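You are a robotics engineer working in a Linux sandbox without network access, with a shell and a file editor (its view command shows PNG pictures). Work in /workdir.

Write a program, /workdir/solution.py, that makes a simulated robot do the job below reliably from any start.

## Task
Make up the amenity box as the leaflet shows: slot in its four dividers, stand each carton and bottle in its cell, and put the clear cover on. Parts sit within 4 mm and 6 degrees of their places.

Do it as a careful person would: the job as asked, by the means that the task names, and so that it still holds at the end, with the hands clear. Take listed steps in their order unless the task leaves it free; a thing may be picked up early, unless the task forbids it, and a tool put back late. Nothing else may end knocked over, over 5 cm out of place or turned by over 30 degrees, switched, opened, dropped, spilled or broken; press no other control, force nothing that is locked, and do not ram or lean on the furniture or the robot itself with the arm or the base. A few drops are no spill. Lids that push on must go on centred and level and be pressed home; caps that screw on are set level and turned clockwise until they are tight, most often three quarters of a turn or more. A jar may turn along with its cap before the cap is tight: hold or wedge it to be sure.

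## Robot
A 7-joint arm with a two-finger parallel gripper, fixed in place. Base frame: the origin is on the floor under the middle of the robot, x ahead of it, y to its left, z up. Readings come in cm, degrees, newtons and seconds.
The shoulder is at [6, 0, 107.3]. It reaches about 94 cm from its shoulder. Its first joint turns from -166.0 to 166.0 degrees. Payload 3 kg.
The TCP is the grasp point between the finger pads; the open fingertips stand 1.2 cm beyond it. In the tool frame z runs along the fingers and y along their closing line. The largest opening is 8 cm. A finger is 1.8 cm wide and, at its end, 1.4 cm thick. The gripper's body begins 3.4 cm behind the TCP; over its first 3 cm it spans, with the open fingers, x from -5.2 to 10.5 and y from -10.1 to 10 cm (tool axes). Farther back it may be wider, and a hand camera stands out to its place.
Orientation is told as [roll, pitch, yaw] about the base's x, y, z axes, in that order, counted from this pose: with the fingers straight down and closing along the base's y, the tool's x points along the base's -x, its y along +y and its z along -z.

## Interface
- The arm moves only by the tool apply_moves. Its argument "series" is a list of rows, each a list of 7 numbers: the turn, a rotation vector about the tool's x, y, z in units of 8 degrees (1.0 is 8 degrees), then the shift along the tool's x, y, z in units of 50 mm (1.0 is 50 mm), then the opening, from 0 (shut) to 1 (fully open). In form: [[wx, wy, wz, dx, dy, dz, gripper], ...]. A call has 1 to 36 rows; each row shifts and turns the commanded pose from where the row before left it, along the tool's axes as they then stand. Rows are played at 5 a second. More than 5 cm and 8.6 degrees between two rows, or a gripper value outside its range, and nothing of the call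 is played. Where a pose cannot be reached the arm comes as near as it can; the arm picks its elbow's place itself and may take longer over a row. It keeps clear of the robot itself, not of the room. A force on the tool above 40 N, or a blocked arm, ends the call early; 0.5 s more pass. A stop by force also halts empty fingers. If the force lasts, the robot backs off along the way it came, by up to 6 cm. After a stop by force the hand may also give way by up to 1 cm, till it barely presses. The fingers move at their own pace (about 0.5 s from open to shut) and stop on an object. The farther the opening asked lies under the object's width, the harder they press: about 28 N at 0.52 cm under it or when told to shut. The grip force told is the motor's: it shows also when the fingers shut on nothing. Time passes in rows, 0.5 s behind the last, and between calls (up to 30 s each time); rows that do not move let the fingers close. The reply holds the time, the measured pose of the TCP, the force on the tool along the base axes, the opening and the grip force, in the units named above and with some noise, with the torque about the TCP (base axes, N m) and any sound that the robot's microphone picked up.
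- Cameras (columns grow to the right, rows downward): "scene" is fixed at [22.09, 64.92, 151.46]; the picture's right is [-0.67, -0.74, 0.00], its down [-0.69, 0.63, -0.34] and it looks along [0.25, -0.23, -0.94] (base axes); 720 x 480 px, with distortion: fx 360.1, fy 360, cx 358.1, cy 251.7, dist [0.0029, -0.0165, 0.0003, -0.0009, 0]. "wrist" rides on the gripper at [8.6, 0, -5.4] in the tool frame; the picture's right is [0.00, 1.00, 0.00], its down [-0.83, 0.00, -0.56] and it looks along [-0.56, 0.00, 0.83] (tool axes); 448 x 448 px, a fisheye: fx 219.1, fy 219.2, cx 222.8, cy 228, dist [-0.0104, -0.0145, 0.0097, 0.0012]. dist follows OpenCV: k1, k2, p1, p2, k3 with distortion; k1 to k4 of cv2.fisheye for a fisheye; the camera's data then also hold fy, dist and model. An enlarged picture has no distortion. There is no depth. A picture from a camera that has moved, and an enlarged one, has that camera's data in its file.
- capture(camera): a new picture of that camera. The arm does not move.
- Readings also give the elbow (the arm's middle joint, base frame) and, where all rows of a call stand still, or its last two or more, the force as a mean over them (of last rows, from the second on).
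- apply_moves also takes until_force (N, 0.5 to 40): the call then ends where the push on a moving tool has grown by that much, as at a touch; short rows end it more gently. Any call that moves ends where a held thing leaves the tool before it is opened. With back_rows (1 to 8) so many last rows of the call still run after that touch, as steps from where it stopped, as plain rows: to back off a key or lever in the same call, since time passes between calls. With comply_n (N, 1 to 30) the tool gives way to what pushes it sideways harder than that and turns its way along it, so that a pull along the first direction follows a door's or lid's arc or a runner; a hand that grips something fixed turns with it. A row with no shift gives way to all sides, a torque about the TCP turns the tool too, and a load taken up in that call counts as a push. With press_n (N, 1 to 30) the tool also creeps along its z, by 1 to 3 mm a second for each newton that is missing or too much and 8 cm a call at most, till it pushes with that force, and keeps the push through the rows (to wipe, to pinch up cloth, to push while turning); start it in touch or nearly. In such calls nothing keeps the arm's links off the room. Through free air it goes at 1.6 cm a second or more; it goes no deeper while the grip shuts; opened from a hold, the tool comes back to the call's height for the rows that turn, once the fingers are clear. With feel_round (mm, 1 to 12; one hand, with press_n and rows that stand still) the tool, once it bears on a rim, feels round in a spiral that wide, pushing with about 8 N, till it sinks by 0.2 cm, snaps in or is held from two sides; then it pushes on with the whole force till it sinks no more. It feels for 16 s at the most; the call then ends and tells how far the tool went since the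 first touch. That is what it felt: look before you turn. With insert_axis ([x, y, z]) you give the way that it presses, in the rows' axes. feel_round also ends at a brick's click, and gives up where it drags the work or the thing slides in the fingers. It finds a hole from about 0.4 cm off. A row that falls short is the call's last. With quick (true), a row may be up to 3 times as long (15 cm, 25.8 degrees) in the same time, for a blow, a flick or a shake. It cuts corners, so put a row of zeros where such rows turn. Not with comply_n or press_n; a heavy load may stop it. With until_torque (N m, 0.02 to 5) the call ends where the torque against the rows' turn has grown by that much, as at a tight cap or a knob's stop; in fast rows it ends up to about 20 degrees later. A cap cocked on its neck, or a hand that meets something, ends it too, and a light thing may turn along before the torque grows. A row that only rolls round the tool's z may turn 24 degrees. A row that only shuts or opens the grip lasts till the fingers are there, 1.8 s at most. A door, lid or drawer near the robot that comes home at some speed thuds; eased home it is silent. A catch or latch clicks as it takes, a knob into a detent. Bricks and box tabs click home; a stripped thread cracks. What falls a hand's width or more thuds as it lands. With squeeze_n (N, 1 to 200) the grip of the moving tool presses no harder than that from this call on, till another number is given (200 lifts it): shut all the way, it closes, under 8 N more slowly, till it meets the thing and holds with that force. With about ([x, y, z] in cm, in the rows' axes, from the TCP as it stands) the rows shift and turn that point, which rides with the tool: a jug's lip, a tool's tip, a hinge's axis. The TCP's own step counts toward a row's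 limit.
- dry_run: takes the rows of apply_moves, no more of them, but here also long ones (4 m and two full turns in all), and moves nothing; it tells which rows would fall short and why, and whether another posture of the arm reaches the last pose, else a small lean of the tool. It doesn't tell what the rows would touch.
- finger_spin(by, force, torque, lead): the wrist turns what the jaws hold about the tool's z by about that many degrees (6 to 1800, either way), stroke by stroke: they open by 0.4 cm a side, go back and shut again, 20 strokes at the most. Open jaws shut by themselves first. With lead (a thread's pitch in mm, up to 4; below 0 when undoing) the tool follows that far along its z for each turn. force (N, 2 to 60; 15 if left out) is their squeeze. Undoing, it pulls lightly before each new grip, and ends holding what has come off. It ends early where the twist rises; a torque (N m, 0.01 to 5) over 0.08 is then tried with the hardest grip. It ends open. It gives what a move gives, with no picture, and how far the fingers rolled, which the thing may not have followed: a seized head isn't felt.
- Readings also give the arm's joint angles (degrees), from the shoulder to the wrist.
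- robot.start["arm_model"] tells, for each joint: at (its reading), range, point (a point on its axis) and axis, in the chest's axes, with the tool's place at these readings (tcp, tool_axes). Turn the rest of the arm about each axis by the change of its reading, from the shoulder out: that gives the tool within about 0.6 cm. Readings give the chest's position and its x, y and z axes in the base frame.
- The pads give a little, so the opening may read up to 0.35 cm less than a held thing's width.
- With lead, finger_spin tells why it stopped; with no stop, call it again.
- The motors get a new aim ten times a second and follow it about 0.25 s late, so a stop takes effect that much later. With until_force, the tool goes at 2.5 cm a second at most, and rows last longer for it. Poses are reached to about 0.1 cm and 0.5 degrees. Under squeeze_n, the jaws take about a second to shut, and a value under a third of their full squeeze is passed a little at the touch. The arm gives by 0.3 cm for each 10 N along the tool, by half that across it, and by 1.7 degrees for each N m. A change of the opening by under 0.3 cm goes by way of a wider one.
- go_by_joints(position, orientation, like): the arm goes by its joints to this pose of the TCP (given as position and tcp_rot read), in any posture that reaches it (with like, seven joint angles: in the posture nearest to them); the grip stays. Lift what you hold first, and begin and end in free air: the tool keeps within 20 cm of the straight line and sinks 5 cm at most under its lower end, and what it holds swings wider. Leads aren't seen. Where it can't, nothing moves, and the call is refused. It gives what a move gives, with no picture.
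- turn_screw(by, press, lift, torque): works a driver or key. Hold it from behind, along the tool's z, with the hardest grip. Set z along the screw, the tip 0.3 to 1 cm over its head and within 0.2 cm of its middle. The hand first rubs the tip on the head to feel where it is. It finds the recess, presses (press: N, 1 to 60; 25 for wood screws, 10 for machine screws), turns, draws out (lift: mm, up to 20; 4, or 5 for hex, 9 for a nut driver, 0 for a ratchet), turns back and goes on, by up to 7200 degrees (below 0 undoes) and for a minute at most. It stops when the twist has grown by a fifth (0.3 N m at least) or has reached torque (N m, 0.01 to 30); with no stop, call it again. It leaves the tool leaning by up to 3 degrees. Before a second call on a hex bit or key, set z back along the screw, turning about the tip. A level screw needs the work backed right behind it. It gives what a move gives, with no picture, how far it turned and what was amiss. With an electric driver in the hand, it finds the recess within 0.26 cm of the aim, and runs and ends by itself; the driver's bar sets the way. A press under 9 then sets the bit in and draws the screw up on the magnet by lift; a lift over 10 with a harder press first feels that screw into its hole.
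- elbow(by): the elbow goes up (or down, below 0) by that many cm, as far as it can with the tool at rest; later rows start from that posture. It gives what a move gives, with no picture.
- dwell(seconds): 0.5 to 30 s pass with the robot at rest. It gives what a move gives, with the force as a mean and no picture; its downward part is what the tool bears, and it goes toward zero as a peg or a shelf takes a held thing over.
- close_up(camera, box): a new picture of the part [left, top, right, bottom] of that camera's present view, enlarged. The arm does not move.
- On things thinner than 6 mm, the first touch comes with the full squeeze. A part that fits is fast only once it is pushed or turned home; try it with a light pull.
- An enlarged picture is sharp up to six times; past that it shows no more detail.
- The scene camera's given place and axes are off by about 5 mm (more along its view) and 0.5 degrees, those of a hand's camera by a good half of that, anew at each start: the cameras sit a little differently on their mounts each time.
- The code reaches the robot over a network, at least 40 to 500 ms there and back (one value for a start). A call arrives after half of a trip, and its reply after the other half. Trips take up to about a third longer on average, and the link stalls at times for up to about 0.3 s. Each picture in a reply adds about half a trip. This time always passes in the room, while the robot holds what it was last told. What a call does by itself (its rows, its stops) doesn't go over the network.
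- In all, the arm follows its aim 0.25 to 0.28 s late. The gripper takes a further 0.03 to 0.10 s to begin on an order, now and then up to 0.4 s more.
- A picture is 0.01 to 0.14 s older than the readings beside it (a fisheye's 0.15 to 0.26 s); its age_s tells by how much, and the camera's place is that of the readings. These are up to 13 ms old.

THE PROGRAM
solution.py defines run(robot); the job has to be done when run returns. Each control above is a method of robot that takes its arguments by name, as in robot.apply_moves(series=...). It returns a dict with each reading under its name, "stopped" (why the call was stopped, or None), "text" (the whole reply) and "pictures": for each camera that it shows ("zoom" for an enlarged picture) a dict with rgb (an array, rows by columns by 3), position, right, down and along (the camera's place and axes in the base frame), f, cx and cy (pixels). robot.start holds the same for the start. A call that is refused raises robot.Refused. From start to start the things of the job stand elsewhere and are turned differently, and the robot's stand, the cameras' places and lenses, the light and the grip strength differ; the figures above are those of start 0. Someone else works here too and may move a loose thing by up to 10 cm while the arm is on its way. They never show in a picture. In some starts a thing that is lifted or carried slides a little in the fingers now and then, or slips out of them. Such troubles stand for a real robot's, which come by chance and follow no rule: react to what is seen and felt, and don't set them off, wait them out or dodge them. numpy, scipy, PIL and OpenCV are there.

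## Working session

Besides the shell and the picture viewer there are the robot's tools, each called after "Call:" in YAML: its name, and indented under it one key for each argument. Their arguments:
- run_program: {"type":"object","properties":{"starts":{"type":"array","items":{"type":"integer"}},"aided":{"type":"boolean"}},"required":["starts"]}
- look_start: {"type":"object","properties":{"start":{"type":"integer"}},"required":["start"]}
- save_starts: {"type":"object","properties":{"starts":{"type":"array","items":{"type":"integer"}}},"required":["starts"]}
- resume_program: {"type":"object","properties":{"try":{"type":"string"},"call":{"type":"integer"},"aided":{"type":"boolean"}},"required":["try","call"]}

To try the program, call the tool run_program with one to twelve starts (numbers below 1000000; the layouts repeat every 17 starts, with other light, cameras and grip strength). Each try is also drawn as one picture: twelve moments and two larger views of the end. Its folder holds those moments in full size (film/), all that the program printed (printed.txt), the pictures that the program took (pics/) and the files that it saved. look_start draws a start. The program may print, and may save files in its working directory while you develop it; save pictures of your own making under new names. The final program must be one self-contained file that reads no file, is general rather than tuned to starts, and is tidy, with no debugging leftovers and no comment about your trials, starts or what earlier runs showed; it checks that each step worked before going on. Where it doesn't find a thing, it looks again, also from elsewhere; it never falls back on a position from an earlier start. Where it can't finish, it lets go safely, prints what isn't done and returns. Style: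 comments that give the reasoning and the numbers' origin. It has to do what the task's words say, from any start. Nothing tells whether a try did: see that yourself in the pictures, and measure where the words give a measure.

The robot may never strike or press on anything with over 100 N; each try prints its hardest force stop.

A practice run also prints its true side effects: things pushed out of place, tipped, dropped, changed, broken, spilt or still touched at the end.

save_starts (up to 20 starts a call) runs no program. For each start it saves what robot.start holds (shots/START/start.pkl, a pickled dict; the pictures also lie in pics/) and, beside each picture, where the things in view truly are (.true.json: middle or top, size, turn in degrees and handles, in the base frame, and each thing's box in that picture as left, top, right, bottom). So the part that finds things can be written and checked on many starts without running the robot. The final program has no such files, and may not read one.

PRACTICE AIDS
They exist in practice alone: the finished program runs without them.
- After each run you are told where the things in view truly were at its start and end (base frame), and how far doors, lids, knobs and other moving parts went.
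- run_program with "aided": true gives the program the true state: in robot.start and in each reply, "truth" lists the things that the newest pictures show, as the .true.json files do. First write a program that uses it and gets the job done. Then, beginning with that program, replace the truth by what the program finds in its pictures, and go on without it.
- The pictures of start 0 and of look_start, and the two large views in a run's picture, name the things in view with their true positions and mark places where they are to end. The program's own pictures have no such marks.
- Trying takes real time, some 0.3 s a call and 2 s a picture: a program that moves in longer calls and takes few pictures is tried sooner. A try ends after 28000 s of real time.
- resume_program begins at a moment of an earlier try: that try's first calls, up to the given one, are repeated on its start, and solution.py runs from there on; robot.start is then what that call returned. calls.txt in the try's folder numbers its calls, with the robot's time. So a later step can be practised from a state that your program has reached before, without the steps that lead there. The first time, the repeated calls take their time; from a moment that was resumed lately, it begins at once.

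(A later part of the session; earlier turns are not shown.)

View /workdir/dev/a.png

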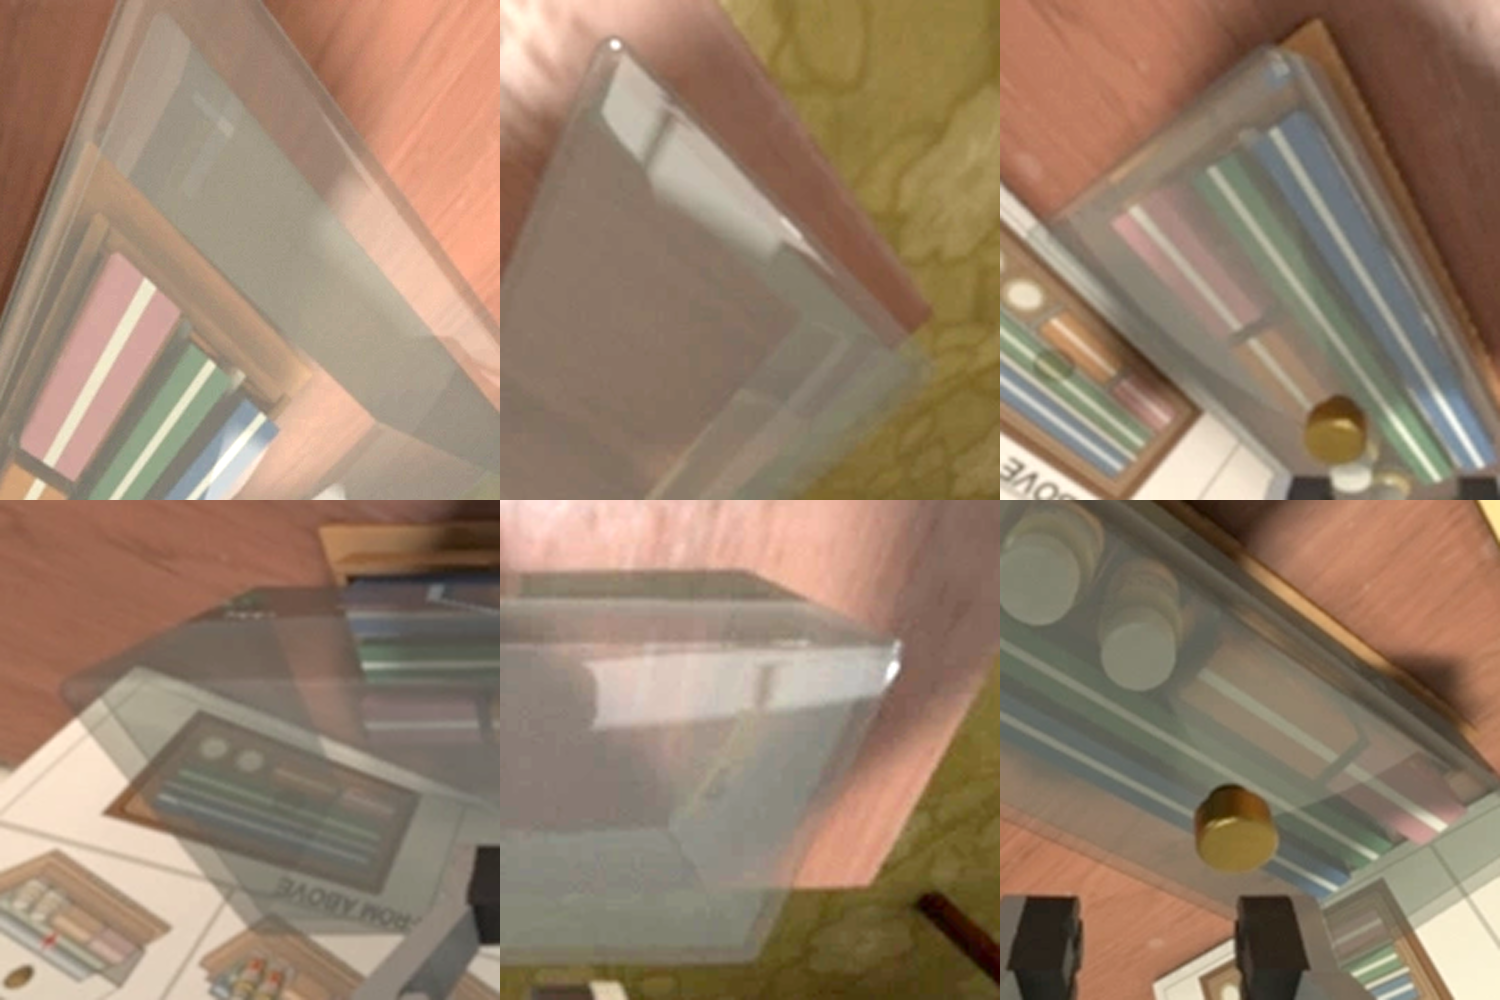

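```bash
cd /workdir && wc -l src/*.py && cat dev/build.sh && cat dev/h.py dev/e9.py
```

```text
    79 src/10_geometry.py
   118 src/20_shape.py
    82 src/25_parts.py
   239 src/30_view.py
   172 src/35_search.py
    76 src/37_fallen.py
   159 src/40_arm.py
   309 src/50_bench.py
   299 src/60_plan.py
   217 src/70_hand.py
   111 src/80_main.py
  1861 total
#!/bin/bash
# usage: [FINAL=1] build.sh [extra files appended after the sources]
cd /workdir
python3 - "$@" <<'P'
import sys,glob,os
parts=[open(f).read().strip('\n') for f in sorted(glob.glob('src/*.py'))+sys.argv[1:]]
text='\n\n\n'.join(parts)+'\n'
if os.environ.get('FINAL'): text=''.join(l for l in text.splitlines(True) if not l.rstrip().endswith('#D'))
open('solution.py','w').write(text)
P
python3 -m py_compile solution.py
import pickle, time
np.set_printoptions(precision=1,suppress=True,linewidth=170)
CUR=[]
import builtins
def note(*a):
    with open('log.txt','a') as f: builtins.print('   ',CUR[0].n if CUR else '',*a,file=f)
LAST=['']
def print(*a,**k):
    note('##',*a); s=' '.join(map(str,a))
    if s!=LAST[0]: builtins.print(CUR[0].n if CUR else '',s[:100],flush=True)
    LAST[0]=s
class Counted:
    def __init__(s,robot): s._r=robot; s.n=0; s.start=robot.start; s.Refused=robot.Refused; s.truth=None; CUR[:]=[s]
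    def __getattr__(s,k):
        f=getattr(s._r,k)
        def g(**kw):
            s.n+=1; r=f(**kw)
            if r.get('truth'): s.truth=r['truth']
            if r.get('stopped') and 'as much as was asked' not in r['stopped']: note('STOP',r['stopped'][:90])
            if r.get('sound') or 'thud' in r.get('text',''): note('SOUND',r.get('sound'))
            return r
        return g
SHOTS=[]
_view=Eye.view
def _v(self,p):
    v=_view(self,p); SHOTS.append(dict(p,rgb=cv2.imencode('.webp',p['rgb'],[cv2.IMWRITE_WEBP_QUALITY,97])[1],tag=str(self.robot.n),hand=v.hand,width=v.opening,fix=self.mount.fix.copy(),wood=self.mount.wood.copy(),truth=self.robot.truth,
        things=[(None if t.lost else t.pose,t.holder and t.holder.name) for t in (BENCH[0].leaflet,BENCH[0].box,BENCH[0].rack,*BENCH[0].parts)],load=BENCH[0].load and (BENCH[0].parts.index(BENCH[0].load[0]),BENCH[0].load[1]))); return v
Eye.view=_v
BENCH=[]
_init=Bench.__init__
def _i(self,robot): _init(self,robot); BENCH[:]=[self]
Bench.__init__=_i
PLAINS=('ground','top','width')
def save(b,tag):
    st=dict(start={k:v for k,v in b.robot.start.items()},n=b.robot.n,fix=b.eye.mount.fix,wood=b.eye.mount.wood,grip=b.arm.grip,bias=b.arm.bias,**{k:getattr(b,k,None) for k in PLAINS},
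        things=[dict(pose=t.pose,holder=t.holder and t.holder.name,lost=t.lost,packed=t.packed) for t in (b.leaflet,b.box,b.rack,*b.parts)],load=b.load and (b.parts.index(b.load[0]),b.load[1]),reply={k:v for k,v in b.arm.reply.items() if k!='pictures'})
    if tag!='survey': st['start']=dict(st['start'],pictures={'wrist':st['start']['pictures']['wrist']})
    pickle.dump(st,open(f'state_{tag}.pkl','wb')); note(f'[state {tag} at call {b.robot.n}]')
def restore(robot,path,cls):
    st=pickle.load(open(path,'rb')); r=Counted(robot); r.start=st['start']; r.n=st['n']; b=cls(r)
    b.eye.mount.fix,b.eye.mount.wood,b.arm.grip,b.arm.bias=[st[k] for k in('fix','wood','grip','bias')]
    for k in PLAINS: setattr(b,k,st.get(k))
    for t,d in zip((b.leaflet,b.box,b.rack,*b.parts),st['things']): vars(t).update(d if isinstance(d,dict) else dict(pose=d[0],holder='rack' if t in b.parts[:4] else None)); t.lost=isinstance(d,dict) and d.get('lost',False); t.holder=t.holder and getattr(b,t.holder)
    b.rack.shape=RACK; b.load=st['load'] and (b.parts[st['load'][0]],st['load'][1]); b.arm.take(st['reply'])
    return b
def dump(): pickle.dump(SHOTS,open('shots.pkl','wb'))
_run=run
def run(robot):
    try: _run(Counted(robot))
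    finally: dump()
```

```bash
cd /workdir && cat src/10_geometry.py src/20_shape.py src/25_parts.py
```

```text
import collections
import contextlib
import functools
import itertools

import cv2
import numpy as np
from scipy import ndimage
from scipy.optimize import least_squares
from scipy.spatial.transform import Rotation

# ----------------------------------------------------------------------------------------------
# Poses: 4x4 matrices, lengths in cm, angles in degrees unless a name says otherwise.
# ----------------------------------------------------------------------------------------------

X, Y, Z = np.eye(3)
inverse = np.linalg.inv
rng = np.random.default_rng(0)


def pose(position=(0, 0, 0), axes=np.eye(3)):
    """One pose, or one for each row of positions."""
    T = np.zeros((*np.shape(position)[:-1], 4, 4))
    T[..., :3, :3], T[..., :3, 3], T[..., 3, 3] = axes, position, 1
    return T


def shift(x=0.0, y=0.0, z=0.0):
    return pose((x, y, z))


def turn(axis, degrees):
    return pose(axes=Rotation.from_rotvec(np.radians(degrees) * np.asarray(axis, float)).as_matrix())


def twist(v):
    """The pose for a shift v[:3] and a rotation vector v[3:] (radians)."""
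    return pose(v[:3], cv2.Rodrigues(np.asarray(v[3:], float))[0])


def untwist(T):
    return np.r_[T[:3, 3], Rotation.from_matrix(T[:3, :3]).as_rotvec()]


def apply(T, points):
    """The points moved by the pose, or by each of many."""
    return np.asarray(points, float) @ np.swapaxes(T[..., :3, :3], -1, -2) + (T[:3, 3] if T.ndim == 2 else T[:, None, :3, 3])


def unit(v):
    return v / np.maximum(np.linalg.norm(v, axis=-1, keepdims=True), 1e-9)


def wrap(degrees, period=360.0):
    return (degrees + period / 2) % period - period / 2


def heading(v):
    return np.degrees(np.arctan2(v[..., 1], v[..., 0]))


def angle(a, b):
    return float(np.degrees(np.arccos(np.clip(unit(np.asarray(a, float)) @ unit(np.asarray(b, float)), -1, 1))))


def gap(A, B):
    """Distance and angle between two poses."""
    v = untwist(inverse(A) @ B)
    return float(np.linalg.norm(v[:3])), float(np.degrees(np.linalg.norm(v[3:])))


def between(A, B, share):
    """The pose that far along the straight line and the shortest turn from A to B."""
    return A @ twist(share * untwist(inverse(A) @ B))


def spread(*axes):
    """All combinations of the given values, one to a row."""
    return np.stack(np.meshgrid(*axes, indexing="ij"), -1).reshape(-1, len(axes))
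# ----------------------------------------------------------------------------------------------
# Shapes: solids made of blocks and of cylinders on their z axis, with sample points on the edges.
# ----------------------------------------------------------------------------------------------

def block(x, y, z):
    """A block from three ranges; a single number stands for a width centred on zero."""
    return np.array([(-v / 2, v / 2) if np.isscalar(v) else sorted(v) for v in (x, y, z)], float).T


class Shape:
    def __init__(self, blocks=(), cylinders=(), stripes=(), clear=False, floor=None, pitch=0.9, rounding=0.05):
        """cylinders: (radius, bottom, top); stripes: printed rectangles, as blocks without height;
        clear: the blocks hide nothing; floor: edges at this height are left out, since the contact
        shadow blurs them; pitch: the length of an edge's pieces; rounding: its radius, as measured in close-ups."""
        self.blocks = np.array(blocks, float).reshape(-1, 2, 3)
        self.cylinders = list(cylinders)
        self.clear, self.rounding = clear, rounding
        round_hulls = [block(a * r, b * r, (z0, z1)) for r, z0, z1 in cylinders for a, b in ((2, 1), (1, 2), (1.6, 1.6))]
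        self.hulls = np.array(list(self.blocks) + round_hulls)
        self.low, self.high = self.hulls[:, 0].min(0), self.hulls[:, 1].max(0)
        self.middle, self.size = (self.low + self.high) / 2, self.high - self.low
        self.corners = spread(*zip(self.low, self.high))
        self.lever = np.hypot(np.roll(self.size, 1), np.roll(self.size, 2)) / 2  # of its corners, about each axis
        self.core = self.blocks[0].mean(0) if len(self.blocks) else self.middle  # the middle, ribs and knob aside
        rows = [row for b in self.blocks for row in self._block_edges(b, pitch)]
        rows += [row for c in cylinders for row in self._rims(*c)]
        rows = [r for r in rows if self._exposed(r[0], r[2], r[3]) and (floor is None or r[0][2] > floor + 0.01)]
        for low, high in stripes:
            for y in (low[1], high[1]):
                rows += [(np.array([x, y, high[2]]), X, Z, Z, half) for x, half in self._cuts(low[0], high[0], pitch)]
        self.point, self.tangent, self.face_a, self.face_b, self.half = map(np.array, zip(*rows))

    @staticmethod
    def _cuts(start, end, pitch):
        """Middles and half lengths of the pieces of an edge; its rounded ends are left out."""
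        start, end = start + 0.08, end - 0.08
        n = max(1, round((end - start) / pitch))
        half = (end - start) / n / 2
        return [(start + (2 * i + 1) * half, half) for i in range(n)]

    def _block_edges(self, limits, pitch):
        for along in range(3):
            a, b = (along + 1) % 3, (along + 2) % 3
            for i, j in itertools.product((0, 1), repeat=2):
                for place, half in self._cuts(*limits[:, along], pitch):
                    p = np.zeros(3)
                    p[[along, a, b]] = place, limits[i, a], limits[j, b]
                    yield p, np.eye(3)[along], np.eye(3)[a] * (2 * i - 1), np.eye(3)[b] * (2 * j - 1), half

    @staticmethod
    def _rims(radius, bottom, top, n=20):
        for a in np.arange(n) * 2 * np.pi / n:
            out = np.array([np.cos(a), np.sin(a), 0])
            for z, sign in ((bottom, -1), (top, 1)):
                yield radius * out + z * Z, np.cross(Z, out), out, sign * Z, 0.1 * radius

    def _exposed(self, p, a, b):
        """False for an edge that lies against another solid of the shape."""
        return not self.contains(p + 0.03 * np.array([a + b, a - b, b - a])).any()

    def contains(self, points, margin=0.0):
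        p = points[:, None]
        inside = ((p > self.blocks[:, 0] - margin) & (p < self.blocks[:, 1] + margin)).all(2).any(1)
        for r, z0, z1 in self.cylinders:
            inside |= ((np.hypot(points[:, 0], points[:, 1]) < r + margin)
                       & (points[:, 2] > z0 - margin) & (points[:, 2] < z1 + margin))
        return inside

    def entry(self, eye, points, margin, opaque=False):
        """How far along the rays from eye to the points (all in its frame) they meet the shape, grown by margin:
        1 at the point, and infinite if they miss. A clear shape's blocks count only if taken as opaque."""
        def slabs(blocks, rays):
            t0, t1 = ((blocks[:, i] + grow - eye) / rays[:, None] for i, grow in enumerate((-margin, margin)))
            return np.minimum(t0, t1).max(2), np.maximum(t0, t1).min(2)

        rays, first = points - eye, np.full(len(points), np.inf)
        rays = np.where(np.abs(rays) < 1e-9, 1e-9, rays)
        near = np.less(*slabs(np.array([[self.low, self.high]]), rays))[:, 0]
        rays = rays[near]
        spans = [slabs(self.blocks if opaque or not self.clear else self.blocks[:0], rays)]
        for r, z0, z1 in self.cylinders:
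            a, b = (rays[:, :2] ** 2).sum(1), rays[:, :2] @ eye[:2]
            root = np.sqrt(np.maximum(b * b - a * (eye[:2] @ eye[:2] - (r + margin) ** 2), 0))
            enter, leave = slabs(block(99, 99, (z0, z1))[None], rays)
            spans.append((np.maximum(((-b - root) / a)[:, None], enter), np.minimum(((-b + root) / a)[:, None], leave)))
        enter, leave = map(np.hstack, zip(*spans))
        first[near] = np.where((enter < leave) & (leave > 0), enter, np.inf).min(1)
        return first

    def hides(self, eye, points, margin):
        return self.entry(eye, points, margin) < 1

    def edges(self, eye):
        """Points, tangents and half lengths of the edge pieces that show from eye."""
        sight = unit(eye - self.point)
        see_a, see_b = (sight * self.face_a).sum(1), (sight * self.face_b).sum(1)
        # A rounded edge shows as a crease halfway round its fillet, or as an outline where the sight grazes it.
        middle = unit(self.face_a + self.face_b)
        graze = unit(np.cross(self.tangent, sight))
        graze *= np.sign((graze * middle).sum(1))[:, None]
        bulge = np.where(((see_a > 0) & (see_b > 0))[:, None], middle, graze)
        printed = (self.face_a * self.face_b).sum(1) > 0.5
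        point = self.point + self.rounding * (bulge - self.face_a - self.face_b) * ~printed[:, None]
        # The crease before a face that is barely seen would be mistaken for the outline just behind it.
        faint = (np.minimum(see_a, see_b) > 0) & (np.minimum(see_a, see_b) < 0.1)
        index = np.flatnonzero(self.clear | ((np.maximum(see_a, see_b) > 0) & ~faint))
        point, tangent, half = [point[index]], [self.tangent[index]], [self.half[index]]
        reach = np.hypot(eye[0], eye[1])
        for r, z0, z1 in self.cylinders:
            if reach > 1.2 * r:
                for sign, (z, h) in itertools.product((1, -1), self._cuts(z0, z1, 0.4)):
                    a = np.arctan2(eye[1], eye[0]) + sign * np.arccos(r / reach)
                    point.append([[r * np.cos(a), r * np.sin(a), z]])
                    tangent.append([Z])
                    half.append([h])
        point, tangent, half = np.concatenate(point), np.concatenate(tangent), np.concatenate(half)
        shown = ~self.hides(eye, point, -self.rounding * 0.9)
        return point[shown], tangent[shown], half[shown]
# ----------------------------------------------------------------------------------------------
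# The kit. Sizes were measured by fitting blocks to close-ups from many sides. Each part's frame
# has its origin under its middle, x along its length and z up.
# ----------------------------------------------------------------------------------------------

BASE, FLOOR, RIM = 1.0, 1.2, 3.4  # heights of the box's base plate, of the floor inside and of its walls
INNER_X, INNER_Y = 9.6, 4.0  # half its inner length and width; the front, with the short cells, is -y
WALL = 0.5
PLAIN_Y, GROOVED_Y = 1.73, -0.72  # slots of the long dividers
SHORT_XS = (-3.65, 3.05)  # slots of the short dividers
PARTITION_X = 6.5  # the low fixed wall between the bottles
SLOT, RIB = 0.47, 0.31  # width of a slot; width and depth of the ribs that form it
SHEET, SHEET_HEIGHT = 0.4, 3.2  # thickness and height of the dividers
RACK_FLOOR, CLIP_TOP = 0.6, 1.6
CLIPS = [shift(s * x, y, RACK_FLOOR) for x, y in ((7.0, 3.5), (7.0, 0.0), (5.0, -3.5)) for s in (1, -1)]
TIP = 1.2  # how far the fingertips stand beyond the TCP
FULL_OPENING = 8.0


def rib_pair(middle):
    return [(middle + s * SLOT / 2, middle + s * (SLOT / 2 + RIB)) for s in (1, -1)]


def box_shape():
    up = (BASE, RIM)
    blocks = [block(22.9, 11.25, (0, BASE)), block(2 * INNER_X, 2 * INNER_Y, (BASE, FLOOR)),
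              block((PARTITION_X - 0.15, PARTITION_X + 0.15), (-INNER_Y, -1.05), (BASE, 2.6))]
    for s in (1, -1):
        blocks.append(block(2 * (INNER_X + WALL), (s * INNER_Y, s * (INNER_Y + WALL)), up))
        blocks.append(block((s * INNER_X, s * (INNER_X + WALL)), 2 * INNER_Y, up))
        blocks += [block((s * INNER_X, s * (INNER_X - 0.3)), y, up) for y in rib_pair(PLAIN_Y) + rib_pair(GROOVED_Y)]
    blocks += [block(x, (-INNER_Y, 0.3 - INNER_Y), up) for middle in SHORT_XS for x in rib_pair(middle)]
    return Shape(blocks, floor=0)


def divider_shape(length, grooves=()):
    up = (0, SHEET_HEIGHT)
    ribs = [block(x, (-SHEET / 2 - 0.3, -SHEET / 2), up) for middle in grooves for x in rib_pair(middle)]
    return Shape([block(length, SHEET, up)] + ribs, pitch=min(0.6, length / 9))


def carton_shape(length, width, height):
    return Shape([block(length, width, (0, height))], stripes=[block(length, 0.18 * width, (height, height))], pitch=0.7)


def rack_shape():
    return Shape([block(20.0, 10.0, (0, RACK_FLOOR))]
                 + [block((x - 0.93, x + 0.93), (y + s * 0.26, y + s * 0.9), (RACK_FLOOR, CLIP_TOP))
                    for x, y, _ in (T[:3, 3] for T in CLIPS) for s in (1, -1)], floor=0)


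BOX = box_shape()
PLAIN, GROOVED, SHORT = divider_shape(19.12), divider_shape(19.12, SHORT_XS), divider_shape(3.0)
DENTAL, SHOWER_CAP, SEWING_KIT = carton_shape(18.3, 1.8, 4.0), carton_shape(5.5, 2.3, 4.6), carton_shape(6.1, 2.3, 4.6)
CARTONS = DENTAL, SHOWER_CAP, SEWING_KIT
BOTTLE = Shape(cylinders=[(1.33, 0, 3.92), (1.05, 3.92, 5.9)])
COVER = Shape([block(21.0, 9.8, (0, 6.77))], [(0.66, 6.77, 7.63), (1.17, 7.63, 8.8)], clear=True)
RACK = rack_shape()
IN_RACK = [shift(x, y, RACK_FLOOR) for x, y in ((0, 3.5), (0, 0), (-5, -3.5), (5, -3.5))]  # the four dividers, in order
FULL_RACK = Shape([*RACK.blocks, *[b + T[:3, 3] for s, T in zip((PLAIN, GROOVED, SHORT, SHORT), IN_RACK) for b in s.blocks]], floor=0)
# An A3 board; its frame has the origin in the middle of its lower edge, z up the face and y into it.
LEAFLET = Shape([block(42.0, (0, 0.3), (0, 29.7))], pitch=3.0)
LEAFLET_LEAN = 15.0
# What to keep clear of: 3 mm more in front for the doubt in its place, and its prop behind.
LEAFLET_BULK = np.array([block(42.6, (-0.3, 0.3), (0, 30)), block(20.0, (0, 12), (0, 22))])


def hand_blocks(opening):
    """The hand in the tool's frame, within the sizes given for it, as the scene camera shows it from the side:
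    the body, the block on its back, the camera with its bracket, the wrist, and last the tapering fingers."""
    blocks = [block(5.4, 20.2, (-10.0, -3.4)), block((-5.3, 0), 4.4, (-8.7, -4.7)), block((7.0, 10.5), 4.6, (-6.4, -5.0)),
              block((0, 11.4), 4.6, (-10.5, -6.4)), block(11.0, 11.0, (-30.0, -10.0))]
    for s in (1, -1):
        pad = s * opening / 2
        blocks += [block(1.8, (pad, pad + s * 1.4), (-0.6, TIP)), block(2.1, (pad + s * 0.3, pad + s * 2.6), (-3.4, -0.6))]
    return np.array(blocks)


@functools.lru_cache(maxsize=None)
def hand_shape(opening):
    """What of the hand stands in its own camera's way: the fingers, and the body as far as its rounded edge shows."""
    return Shape([block((-3.2, 1.4), 20.2, (-10.0, -3.4)), *hand_blocks(opening)[-4:]], pitch=50)
```

```bash
cd /workdir && cat src/30_view.py src/35_search.py
```

```text
# ----------------------------------------------------------------------------------------------
# Pictures, and the fit of a shape's edges to them.
# ----------------------------------------------------------------------------------------------


# Colours as log(red/green) and log(blue/green), which shadows leave alone, less those of the dresser's top,
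# with the radius that holds nine tenths of their pixels. Read off the parts under a dozen lights.
COLOURS = dict(wood=(0.0, 0.0, 0.11), blue=(-0.66, 0.48, 0.26), green=(-0.66, -0.05, 0.22), pink=(0.0, 0.25, 0.12),
               orange=(0.02, -0.36, 0.11), tan=(-0.03, -0.23, 0.12), yellow=(-0.22, -0.21, 0.12),
               brass=(-0.19, -0.46, 0.12), white=(-0.37, 0.14, 0.1), grey=(-0.31, 0.04, 0.14), misty=(-0.27, 0.11, 0.11))


class Mount:
    """How a camera truly sits, relative to the place and axes that it reports, and its colour cast."""

    def __init__(self):
        self.fix = np.eye(4)
        self.wood = np.array([0.43, -0.26])  # the dresser's colour in a camera without a cast

    def balance(self, views):
        """Follows the dresser's colour, the commonest one near the usual, to where it lies in these views."""
        tints = np.concatenate([v.tint[::4, ::4].reshape(-1, 2) for v in views])
        for width in (0.08, 0.06, 0.05, 0.04, 0.04):
            weights = np.exp(-0.5 * ((tints - self.wood) ** 2).sum(1) / width ** 2) + 1e-12
            self.wood = weights @ tints / weights.sum()


class View:
    def __init__(self, picture, mount, hand=None, opening=None):
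        """hand, opening: the tool's pose and the jaws' width, for a picture from the wrist."""
        self.rgb, self.mount, self.hand, self.opening = picture["rgb"], mount, hand, opening
        axes = np.array([picture["right"], picture["down"], picture["along"]]).T
        self.told = pose(picture["position"], Rotation.from_matrix(axes).as_matrix())
        self.focal = np.array([picture["f"], picture.get("fy", picture["f"])], float)
        self.centre = np.array([picture["cx"], picture["cy"]], float)
        self.model = picture.get("model")
        self.dist = np.asarray(picture.get("dist", ()), float)
        self.size = np.array(self.rgb.shape[1::-1])
        self.smooth = cv2.GaussianBlur(self.rgb.astype(np.float32) + 12, (0, 0), 0.7)  # 12 tames dark grain in ratios
        self.tint = np.log(self.smooth[..., ::2] / self.smooth[..., 1:2])

    @property
    def pose(self):
        return self.told @ self.mount.fix

    def pixels(self, points):
        """Pixels of points given in the camera's frame."""
        xy, z = points[..., :2], points[..., 2:]
        if self.model == "fisheye":
            r = np.maximum(np.linalg.norm(xy, axis=-1, keepdims=True), 1e-9)
            a = np.minimum(np.arctan2(r, z), 1.5)
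            xy = xy / r * a * np.polyval(np.r_[self.dist[::-1], 1], a * a)
        else:
            xy = xy / np.maximum(z, 1e-3)
            if self.model:
                k1, k2, p1, p2, k3 = self.dist
                r2 = np.minimum((xy ** 2).sum(-1, keepdims=True), 3.0)  # the polynomial folds back farther out
                xy = (xy * (1 + r2 * (k1 + r2 * (k2 + r2 * k3))) + r2 * [p2, p1]
                      + 2 * xy * (xy @ [p2, p1])[..., None])
        return xy * self.focal + self.centre

    def project(self, points):
        return self.pixels(apply(inverse(self.pose), points))

    def inside(self, pixels, border=2):
        ok = ((pixels >= border) & (pixels <= self.size - 1 - border)).all(-1)
        if self.model == "fisheye":  # the lens's picture is a disc that just fits the frame
            ok &= np.linalg.norm(pixels - self.size / 2, axis=-1) < self.size[0] / 2 - border
        return ok

    def sample(self, image, pixels):
        flat = pixels.reshape(-1, 2).astype(np.float32)
        # remap takes no more than 32766 rows or columns
        grid = np.resize(flat, (-(-len(flat) // 512), 512, 2))
        out = cv2.remap(image, grid, None, cv2.INTER_LINEAR, borderMode=cv2.BORDER_REPLICATE)
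        return out.reshape((-1,) + image.shape[2:])[:len(flat)].reshape(pixels.shape[:-1] + image.shape[2:])

    def likeness(self, colours, pixels):
        """From 0 to 1, how like one of the colours each pixel is."""
        tint = self.sample(self.tint, pixels) - self.mount.wood
        return np.max([1 / (1 + (((tint - COLOURS[c][:2]) ** 2).sum(-1) / COLOURS[c][2] ** 2) ** 2) for c in colours], 0)

    def free(self):
        """A mask of the pixels that the hand leaves free, for when there are too many points to trace."""
        mask = np.ones(self.rgb.shape[:2], np.float32)
        if self.hand is not None:
            for low, high in hand_shape(round(self.opening, 1)).blocks:
                cuts = np.linspace(low[1], high[1], 9)  # in slices, as the fisheye bends long edges
                for ends in zip(cuts, cuts[1:]):
                    outline = self.project(apply(self.hand, spread((low[0], high[0]), ends, (max(low[2], -5), high[2]))))
                    cv2.fillConvexPoly(mask, cv2.convexHull(np.clip(outline, -9000, 9000).astype(np.int32)), 0)
        return mask

    def shows(self, points, others=(), margin=0.1):
        """Which points are in the picture, and behind neither the hand nor the other (shape, pose) pairs."""
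        eye = self.pose[:3, 3]
        ok = self.inside(self.project(points))
        solids = list(others)
        if self.hand is not None:
            solids.append((hand_shape(round(self.opening, 1)), self.hand))
        for shape, T in solids:
            back = inverse(T)
            ok[ok] = ~shape.hides(apply(back, eye), apply(back, points[ok]), margin)
        return ok


class Track:
    """The edges found in one view within reach (cm) of where a shape at pose T would show its own."""

    STEPS = 4  # candidate edges kept for each piece

    def __init__(self, view, shape, T, reach, others=()):
        self.view = view
        to_camera = inverse(view.pose) @ T
        point, tangent, half = shape.edges(inverse(to_camera)[:3, 3])
        shown = view.shows(apply(T, point), others, 0.1 + reach / 4)
        ends = [view.pixels(apply(to_camera, point + s * half[:, None] * tangent)) for s in (-1, 1)]
        length = np.linalg.norm(ends[1] - ends[0], axis=1)
        shown &= length > 1.0
        self.point, self.axis, self.count = point[shown], np.abs(tangent[shown]).argmax(1), int(shown.sum())
        if not self.count:
            return
        along = (ends[1] - ends[0])[shown]
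        self.normal = unit(along[:, ::-1] * [1, -1])
        seen = apply(to_camera, self.point)
        middle = view.pixels(seen)
        self.base = (middle * self.normal).sum(1)
        self.scale = view.focal[0] / np.maximum(np.linalg.norm(seen, axis=1) if view.model else seen[:, 2], 1)
        # Profiles across each piece, averaged along it against the grain.
        self.span = int(np.clip(reach * np.median(self.scale), 3, 70)) + 2
        across = np.arange(-self.span, self.span + 1)
        grid = (middle[:, None, None] + across[:, None, None] * self.normal[:, None, None]
                + np.linspace(-0.4, 0.4, 5)[:, None] * along[:, None, None])
        profile = view.sample(view.smooth, grid).mean(2)
        slope = np.gradient(profile, axis=1)
        strength = np.linalg.norm(slope, axis=2) * view.inside(grid[:, :, 2])
        left, mid, right = strength[:, :-2], strength[:, 1:-1], strength[:, 2:]
        # An edge is placed by its slope, but weighed by the slope's ratio to the brightness, which shadows leave alone.
        contrast = np.linalg.norm(slope / profile, axis=2)[:, 1:-1]
        peak = np.where((mid > left) & (mid >= right) & (left * right > 0), contrast, 0)
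        offset = across[1:-1] + 0.5 * (left - right) / np.minimum(left - 2 * mid + right, -1e-9)
        # 0.03 a pixel is about the weakest true edge (a wall's top against its side); grain stays under 0.01.
        self.ridge = peak ** 2 / (peak ** 2 + 0.03 ** 2)
        best = np.argsort(-peak, axis=1)[:, :self.STEPS]
        self.found = self.base[:, None] + np.take_along_axis(offset, best, 1)
        self.weight = np.take_along_axis(self.ridge * np.sqrt(peak / (peak.max(1, keepdims=True) + 1e-9)), best, 1)

    def across(self, to_camera):
        return (self.view.pixels(apply(to_camera, self.point)) * self.normal).sum(-1)

    def misses(self, across, blur):
        """How far (pixels) each piece is from the edges within about blur (cm), how sure that is, and
        the spread that its miss is judged by."""
        sigma = np.hypot(blur * self.scale, 0.6)
        miss = self.found - across[:, None]
        like = self.weight * np.exp(-0.5 * (miss / sigma[:, None]) ** 2)
        total = like.sum(1)
        return (like * miss).sum(1) / (total + 1e-9), total / (total + 0.15), sigma

    def votes(self, moves, blur):
        """The summed strength of the edges that the pieces fall on, for many sets of moves (pixels) at once."""
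        width = max(1.0, blur * np.median(self.scale))
        ridge = ndimage.grey_dilation(self.ridge, size=(1, 2 * int(width / 2) + 1))
        ridge = np.pad(ndimage.gaussian_filter1d(ridge, width / 2, axis=1), ((0, 0), (1, 1)))
        place = np.clip((moves + (self.span + 0.5)).astype(int), 0, ridge.shape[1] - 1)
        return ridge[np.arange(self.count), place].sum(1)


def linearise(tracks, placer, size):
    """Where the tracks' pieces show under the parameters x, as a function, and its slopes at zero;
    placer(x) gives each track's shape-to-camera pose."""
    def predict(x):
        return [t.across(T) for t, T in zip(tracks, placer(x))]

    at = np.concatenate(predict(np.zeros(size)))
    return predict, np.stack([(np.concatenate(predict(1e-4 * e)) - at) / 1e-4 for e in np.eye(size)], 1)


def adjust(tracks, placer, prior, blurs, mean=0.0):
    """Gauss-Newton for the parameters under which the tracks' edges fit; they are expected within prior
    of mean. The edges are matched ever more narrowly, by blurs (cm). Returns the parameters and, for
    each piece, how surely it found an edge."""
    prior, x = np.maximum(prior, 1e-6), np.zeros(len(prior))
    predict, slopes = linearise(tracks, placer, len(x))
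    for blur in np.repeat(blurs, 3):
        miss, sure, sigma = map(np.concatenate, zip(*[t.misses(a, blur) for t, a in zip(tracks, predict(x))]))
        weighted = slopes * (sure / sigma ** 2)[:, None]
        x += np.linalg.solve(weighted.T @ slopes + np.diag(prior ** -2), weighted.T @ miss + (mean - x) / prior ** 2)
    return x, sure


def fit(views, shape, T, spans, others=(), pivot=None):
    """The pose near T at which the shape's edges lie on those in the views, and the share of them that do.
    spans: how far it may be shifted (cm) along and turned (degrees) about the axes of pivot, a frame
    that is the shape's own if left out."""
    pivot = T if pivot is None else pivot
    held = inverse(pivot) @ T
    corners = apply(held, shape.corners)
    spans = np.r_[spans[:3], np.radians(spans[3:])]
    sways = spans * np.r_[1, 1, 1, [np.linalg.norm(np.cross(e, corners), axis=1).max() for e in (X, Y, Z)]]
    reach, at, share = max(0.3, np.linalg.norm(sways)), pivot, 0.0
    # A grid of poses first, since a shape's many parallel edges would trap a descent; then two descents.
    for reach, blurs in ((reach, None), (max(0.35, reach / 4), (0.1, 0.05)), (0.2, (0.04, 0.02))):
        tracks = [t for t in (Track(v, shape, at @ held, reach, others) for v in views) if t.count]
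        if sum(t.count for t in tracks) < 8:
            return T, 0.0
        cameras = [inverse(t.view.pose) @ at for t in tracks]

        def placer(x):
            return [camera @ twist(x) @ held for camera in cameras]

        if blurs:
            x, sure = adjust(tracks, placer, spans / 2, blurs, untwist(inverse(at) @ pivot))
            # The few pieces across a long thing say as much about its place as the many along it.
            axes = np.concatenate([t.axis for t in tracks])
            share = float(np.average(sure, weights=np.bincount(axes)[axes] ** -0.5))
        else:
            step = 0.08
            while np.prod(2 * (sways // step) + 1) > 6000:
                step *= 1.15
            grid = spread(*[np.arange(-n, n + 1) * span / max(n, 1) for n, span in zip(sways // step, spans)])
            slopes = np.split(linearise(tracks, placer, 6)[1], np.cumsum([t.count for t in tracks]))
            x = grid[np.argmax(sum(t.votes(grid @ s.T, step) for t, s in zip(tracks, slopes)))]
        at = at @ twist(x)
    return at @ held, share


def refit(views, shape, T, narrow, wide, others=(), pivot=None):
    """As fit, for a shape that has most likely stayed put: the wide search has to fit clearly better to be believed."""
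    near, far = (fit(views, shape, T, spans, others, pivot) for spans in (narrow, wide))
    return far if far[1] > near[1] + 0.05 else near


def support(views, shape, T, others=()):
    """The number of edge pieces that the views bear out at T, less those they don't. Unlike the share, it
    counts against a pose that turns away ribs or a stripe which do show."""
    tracks = [t for t in (Track(v, shape, T, 0.15, others) for v in views) if t.count]
    return sum((t.misses(t.base, 0.02)[1] - 0.4).sum() for t in tracks)
# ----------------------------------------------------------------------------------------------
# Things, and the search for them by colour.
# ----------------------------------------------------------------------------------------------


class Thing:
    def __init__(self, name, shape, colours, spots=(), body=None, period=180, place=None, upright=np.eye(4)):
        """body: points that show one of its colours from wherever they are seen, by default a grid through
        its bulk; spots: more such (colours, points); period: the turn about z after which it looks the same;
        place: where it belongs, in the box's frame; upright: how it stands on level ground."""
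        if body is None:
            inset = np.minimum(0.3, shape.size / 2.5)
            body = spread(*map(np.linspace, shape.low + inset, shape.high - inset, (7, 2, 2)))
        self.name, self.shape, self.colours, self.period = name, shape, colours, period
        self.marks = [(colours, body), *spots]
        self.place, self.upright = place, upright
        self.pose, self.lost = None, True  # where it was last seen, in the base frame, and whether that is in doubt
        self.holder = None  # the rack or the box, if it stands in one
        self.packed = False

    def rests(self):
        """The ways it can lie on level ground, each with the number of regrasps from there to upright. A regrasp
        turns it by a right angle about the jaws' closing line, so a long part gets off its side by way of its end."""
        if self.place is None or self.shape is COVER:
            return [(0, self.upright)]
        side = 1 + (self.shape.size[0] > FULL_OPENING)
        tilts = [(0, np.eye(4)), (side, turn(X, 90)), (2 * (self.shape not in (PLAIN, SHORT)), turn(X, 180))]
        if self.shape is not BOTTLE:
            tilts += [(side, turn(X, -90)), (1, turn(Y, 90)), (1, turn(Y, -90))]
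        return [(rank, self.grounded(T)) for rank, T in tilts]

    def grounded(self, T):
        """The pose turned as T is, in which it touches the ground with its middle over the origin."""
        T = pose(axes=T[:3, :3]) @ shift(*-self.shape.core)
        return shift(z=-apply(T, self.shape.corners)[:, 2].min()) @ T

    def turned(self, T, how):
        return T @ shift(*self.shape.core) @ how @ shift(*-self.shape.core)

    def alike(self, T):
        """The poses in which it looks just as it does at T."""
        flips = [np.eye(4)] + [turn(X, 180)] * (self.shape in (PLAIN, SHORT))
        return [self.turned(T, turn(Z, yaw) @ flip) for yaw in range(0, 360, self.period or 15) for flip in flips]

    def lookalikes(self, T):
        """Poses in which it fills about the same space as at T."""
        if self.shape is COVER:
            return [T]
        turns = [np.eye(4), turn(X, 180)] + [turn(Y, 180), turn(Z, 180)] * (self.shape is GROOVED)
        if self.shape in (SHORT, SHOWER_CAP, SEWING_KIT):
            turns += [turn(Y, 90) @ t for t in turns]
        return [self.turned(T, how) for how in turns]

    def swivel(self, T, sway):
        """The turn about the vertical (degrees) that moves its ends by about sway cm, if a turn shows at T."""
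        round_and_upright = not self.period and abs(T[2, 2]) > 0.7
        return 0.0 if round_and_upright else float(np.clip(50 * sway / self.shape.size.max(), 1, 12))

    def rim(self):
        """Points on the ground 1 cm round the thing, as it stands upright."""
        corners = apply(self.upright, self.shape.corners)
        foot = corners[corners[:, 2] < corners[:, 2].min() + 3]
        (x0, y0, _), (x1, y1, _) = foot.min(0) - 1, foot.max(0) + 1
        return np.r_[spread(np.linspace(x0, x1, 6), (y0, y1), [0]), spread((x0, x1), np.linspace(y0, y1, 5)[1:-1], [0])]

    def looks(self, views, T, others=()):
        """From 0 to 1, how well its colours show if it is at T."""
        shares = []
        for colours, points in self.marks:
            points = apply(T, points)
            seen = np.concatenate([v.likeness(colours, v.project(points))[v.shows(points, others)] for v in views])
            shares.append(seen.sum() / (len(seen) + 1))
        return float(np.mean(shares))


def circle(radius, z):
    return np.array([turn(Z, a)[:3, 0] * radius + z * Z for a in range(0, 360, 45)])


def fixtures():
    """The leaflet, the box and the rack."""
    lean = turn(X, -LEAFLET_LEAN)
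    apron = apply(inverse(lean), np.r_[spread(np.linspace(-20, 20, 9), [-0.8], [0]), spread((-21.8, 21.8), (0.3, 1.5), [0])])
    margin = np.r_[spread(np.linspace(-20.3, 20.3, 9), [0], (0.7, 2.5)), spread((-20.3, 20.3), [0], (5, 8))]
    tray = np.r_[spread(np.linspace(-11, 11, 7), (-5.2, 0, 5.2), [BASE]), spread((-9.8, 0, 9.8), (-4.2, 4.2), [RIM - 0.2])]
    base = spread(np.linspace(-9.6, 9.6, 7), (-4.6, -1.8, 1.8, 4.6), [RACK_FLOOR])
    return (Thing("leaflet", LEAFLET, ("white",), [(("wood",), apron)], margin, period=360, upright=lean),
            Thing("box", BOX, ("tan",), body=tray),
            Thing("rack", FULL_RACK, ("yellow",), body=base, period=360))


def parts():
    """What goes into the box, in the leaflet's order, each centred in the slot or cell that the leaflet draws it in."""
    def cell(left, right, front, back):
        return shift((left + right) / 2, (front + back) / 2, FLOOR)

    def bottle(name, left, right):
        spots = [(("white",), circle(0.7, 5.8)), (("yellow",), circle(1.2, 4.1))]
        return Thing(name, BOTTLE, ("white", "yellow"), spots, np.r_[circle(1, 0.5), circle(1, 3)], 0, cell(left, right, *row))

    half, (first, second) = SHEET / 2, SHORT_XS
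    row = (-INNER_Y, GROOVED_Y - half)
    return [
        Thing("plain long divider", PLAIN, ("white", "grey"), place=shift(0, PLAIN_Y, FLOOR)),
        Thing("grooved long divider", GROOVED, ("grey",), period=360, place=shift(0, GROOVED_Y, FLOOR)),
        Thing("left short divider", SHORT, ("grey",), place=cell(first, first, *row) @ turn(Z, 90)),
        Thing("right short divider", SHORT, ("grey",), place=cell(second, second, *row) @ turn(Z, 90)),
        Thing("blue dental kit", DENTAL, ("blue",), place=cell(0, 0, PLAIN_Y + half, INNER_Y)),
        Thing("green dental kit", DENTAL, ("green",), place=cell(0, 0, GROOVED_Y + half, PLAIN_Y - half)),
        Thing("shower cap", SHOWER_CAP, ("pink",), place=cell(-INNER_X, first - half, *row)),
        Thing("sewing kit", SEWING_KIT, ("orange",), place=cell(first + half, second - half, *row)),
        bottle("left bottle", second + half, PARTITION_X - 0.15),
        bottle("right bottle", PARTITION_X + 0.15, INNER_X),
        Thing("cover", COVER, ("misty",), [(("brass",), circle(0.6, 8.7))],
              spread(np.linspace(-10, 10, 7), (-4.4, 4.4), (0.4, 6.4)), place=shift(z=FLOOR)),
    ]


class Plan:
    """A map of the ground round a centre, on which the views are laid at any height."""

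    CELL = 0.4

    def __init__(self, views, centre, radius):
        self.views, self.radius, self.centre = views, radius, np.asarray(centre, float)
        steps = np.arange(-radius - 24, radius + 24, self.CELL)  # 24: half the leaflet, the widest thing
        self.points = spread(steps, steps, [0]).reshape(len(steps), len(steps), 3) + self.centre
        self.pixels, self.layers = {}, {}

    def layer(self, colours, height):
        """For each cell, how well the views agree that one of the colours is that high over it."""
        level = round(height / self.CELL)
        if level not in self.pixels:
            self.pixels[level] = []
            for view in self.views:
                seen = apply(inverse(view.pose), self.points + level * self.CELL * Z).astype(np.float32)
                ok = seen[..., 2] > 0.4 * np.linalg.norm(seen, axis=2)
                pixels = view.pixels(seen[ok]).astype(np.float32)
                free = view.inside(pixels) & (view.sample(view.free, pixels) > 0.5)
                ok[ok] = free
                self.pixels[level].append((ok, pixels[free]))
        if (colours, level) not in self.layers:
            total, count = np.zeros((2, *self.points.shape[:2]), np.float32)
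            for view, (ok, pixels) in zip(self.views, self.pixels[level]):
                if len(pixels):
                    total[ok] += view.likeness(colours, pixels)
                    count += ok
            self.layers[colours, level] = total / (count + 0.2)
        return self.layers[colours, level]

    def candidates(self, thing):
        """Yields (score, pose), best first, for the thing standing upright on the ground:
        its colours should fill its bulk, and not the ground round it."""
        rest = thing.upright
        groups = [(colours, apply(rest, points), 1 / len(thing.marks)) for colours, points in thing.marks]
        first = self.layer(thing.colours, groups[0][1][:, 2].min())
        near = np.linalg.norm(self.points - self.centre, axis=2) < self.radius
        seeds = np.argwhere(near & (ndimage.maximum_filter(first, 7) > 0.4))
        groups.append((thing.colours, thing.rim(), -0.5))
        yaws = np.arange(0, max(thing.period, 1), np.clip(90 / thing.shape.size.max(), 3, 12))
        scores = np.zeros((len(yaws), len(seeds)), np.float32)
        cells = seeds @ [len(first), 1]
        for row, yaw in zip(scores, yaws):
            for colours, points, weight in groups:
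                offsets = np.rint(apply(turn(Z, yaw), points)[:, :2] / self.CELL).astype(int) @ [len(first), 1]
                for offset, height in zip(offsets, points[:, 2]):
                    row += weight / len(points) * self.layer(colours, height).take(cells + offset, mode="clip")
        scores, yaws = scores.max(0), yaws[scores.argmax(0)]
        while scores.size and scores.max() > 0.15:
            i = scores.argmax()
            yield float(scores[i]), pose(self.points[tuple(seeds[i])]) @ turn(Z, yaws[i]) @ rest
            scores[np.linalg.norm(seeds - seeds[i], axis=1) * self.CELL < 2.0] = 0
```

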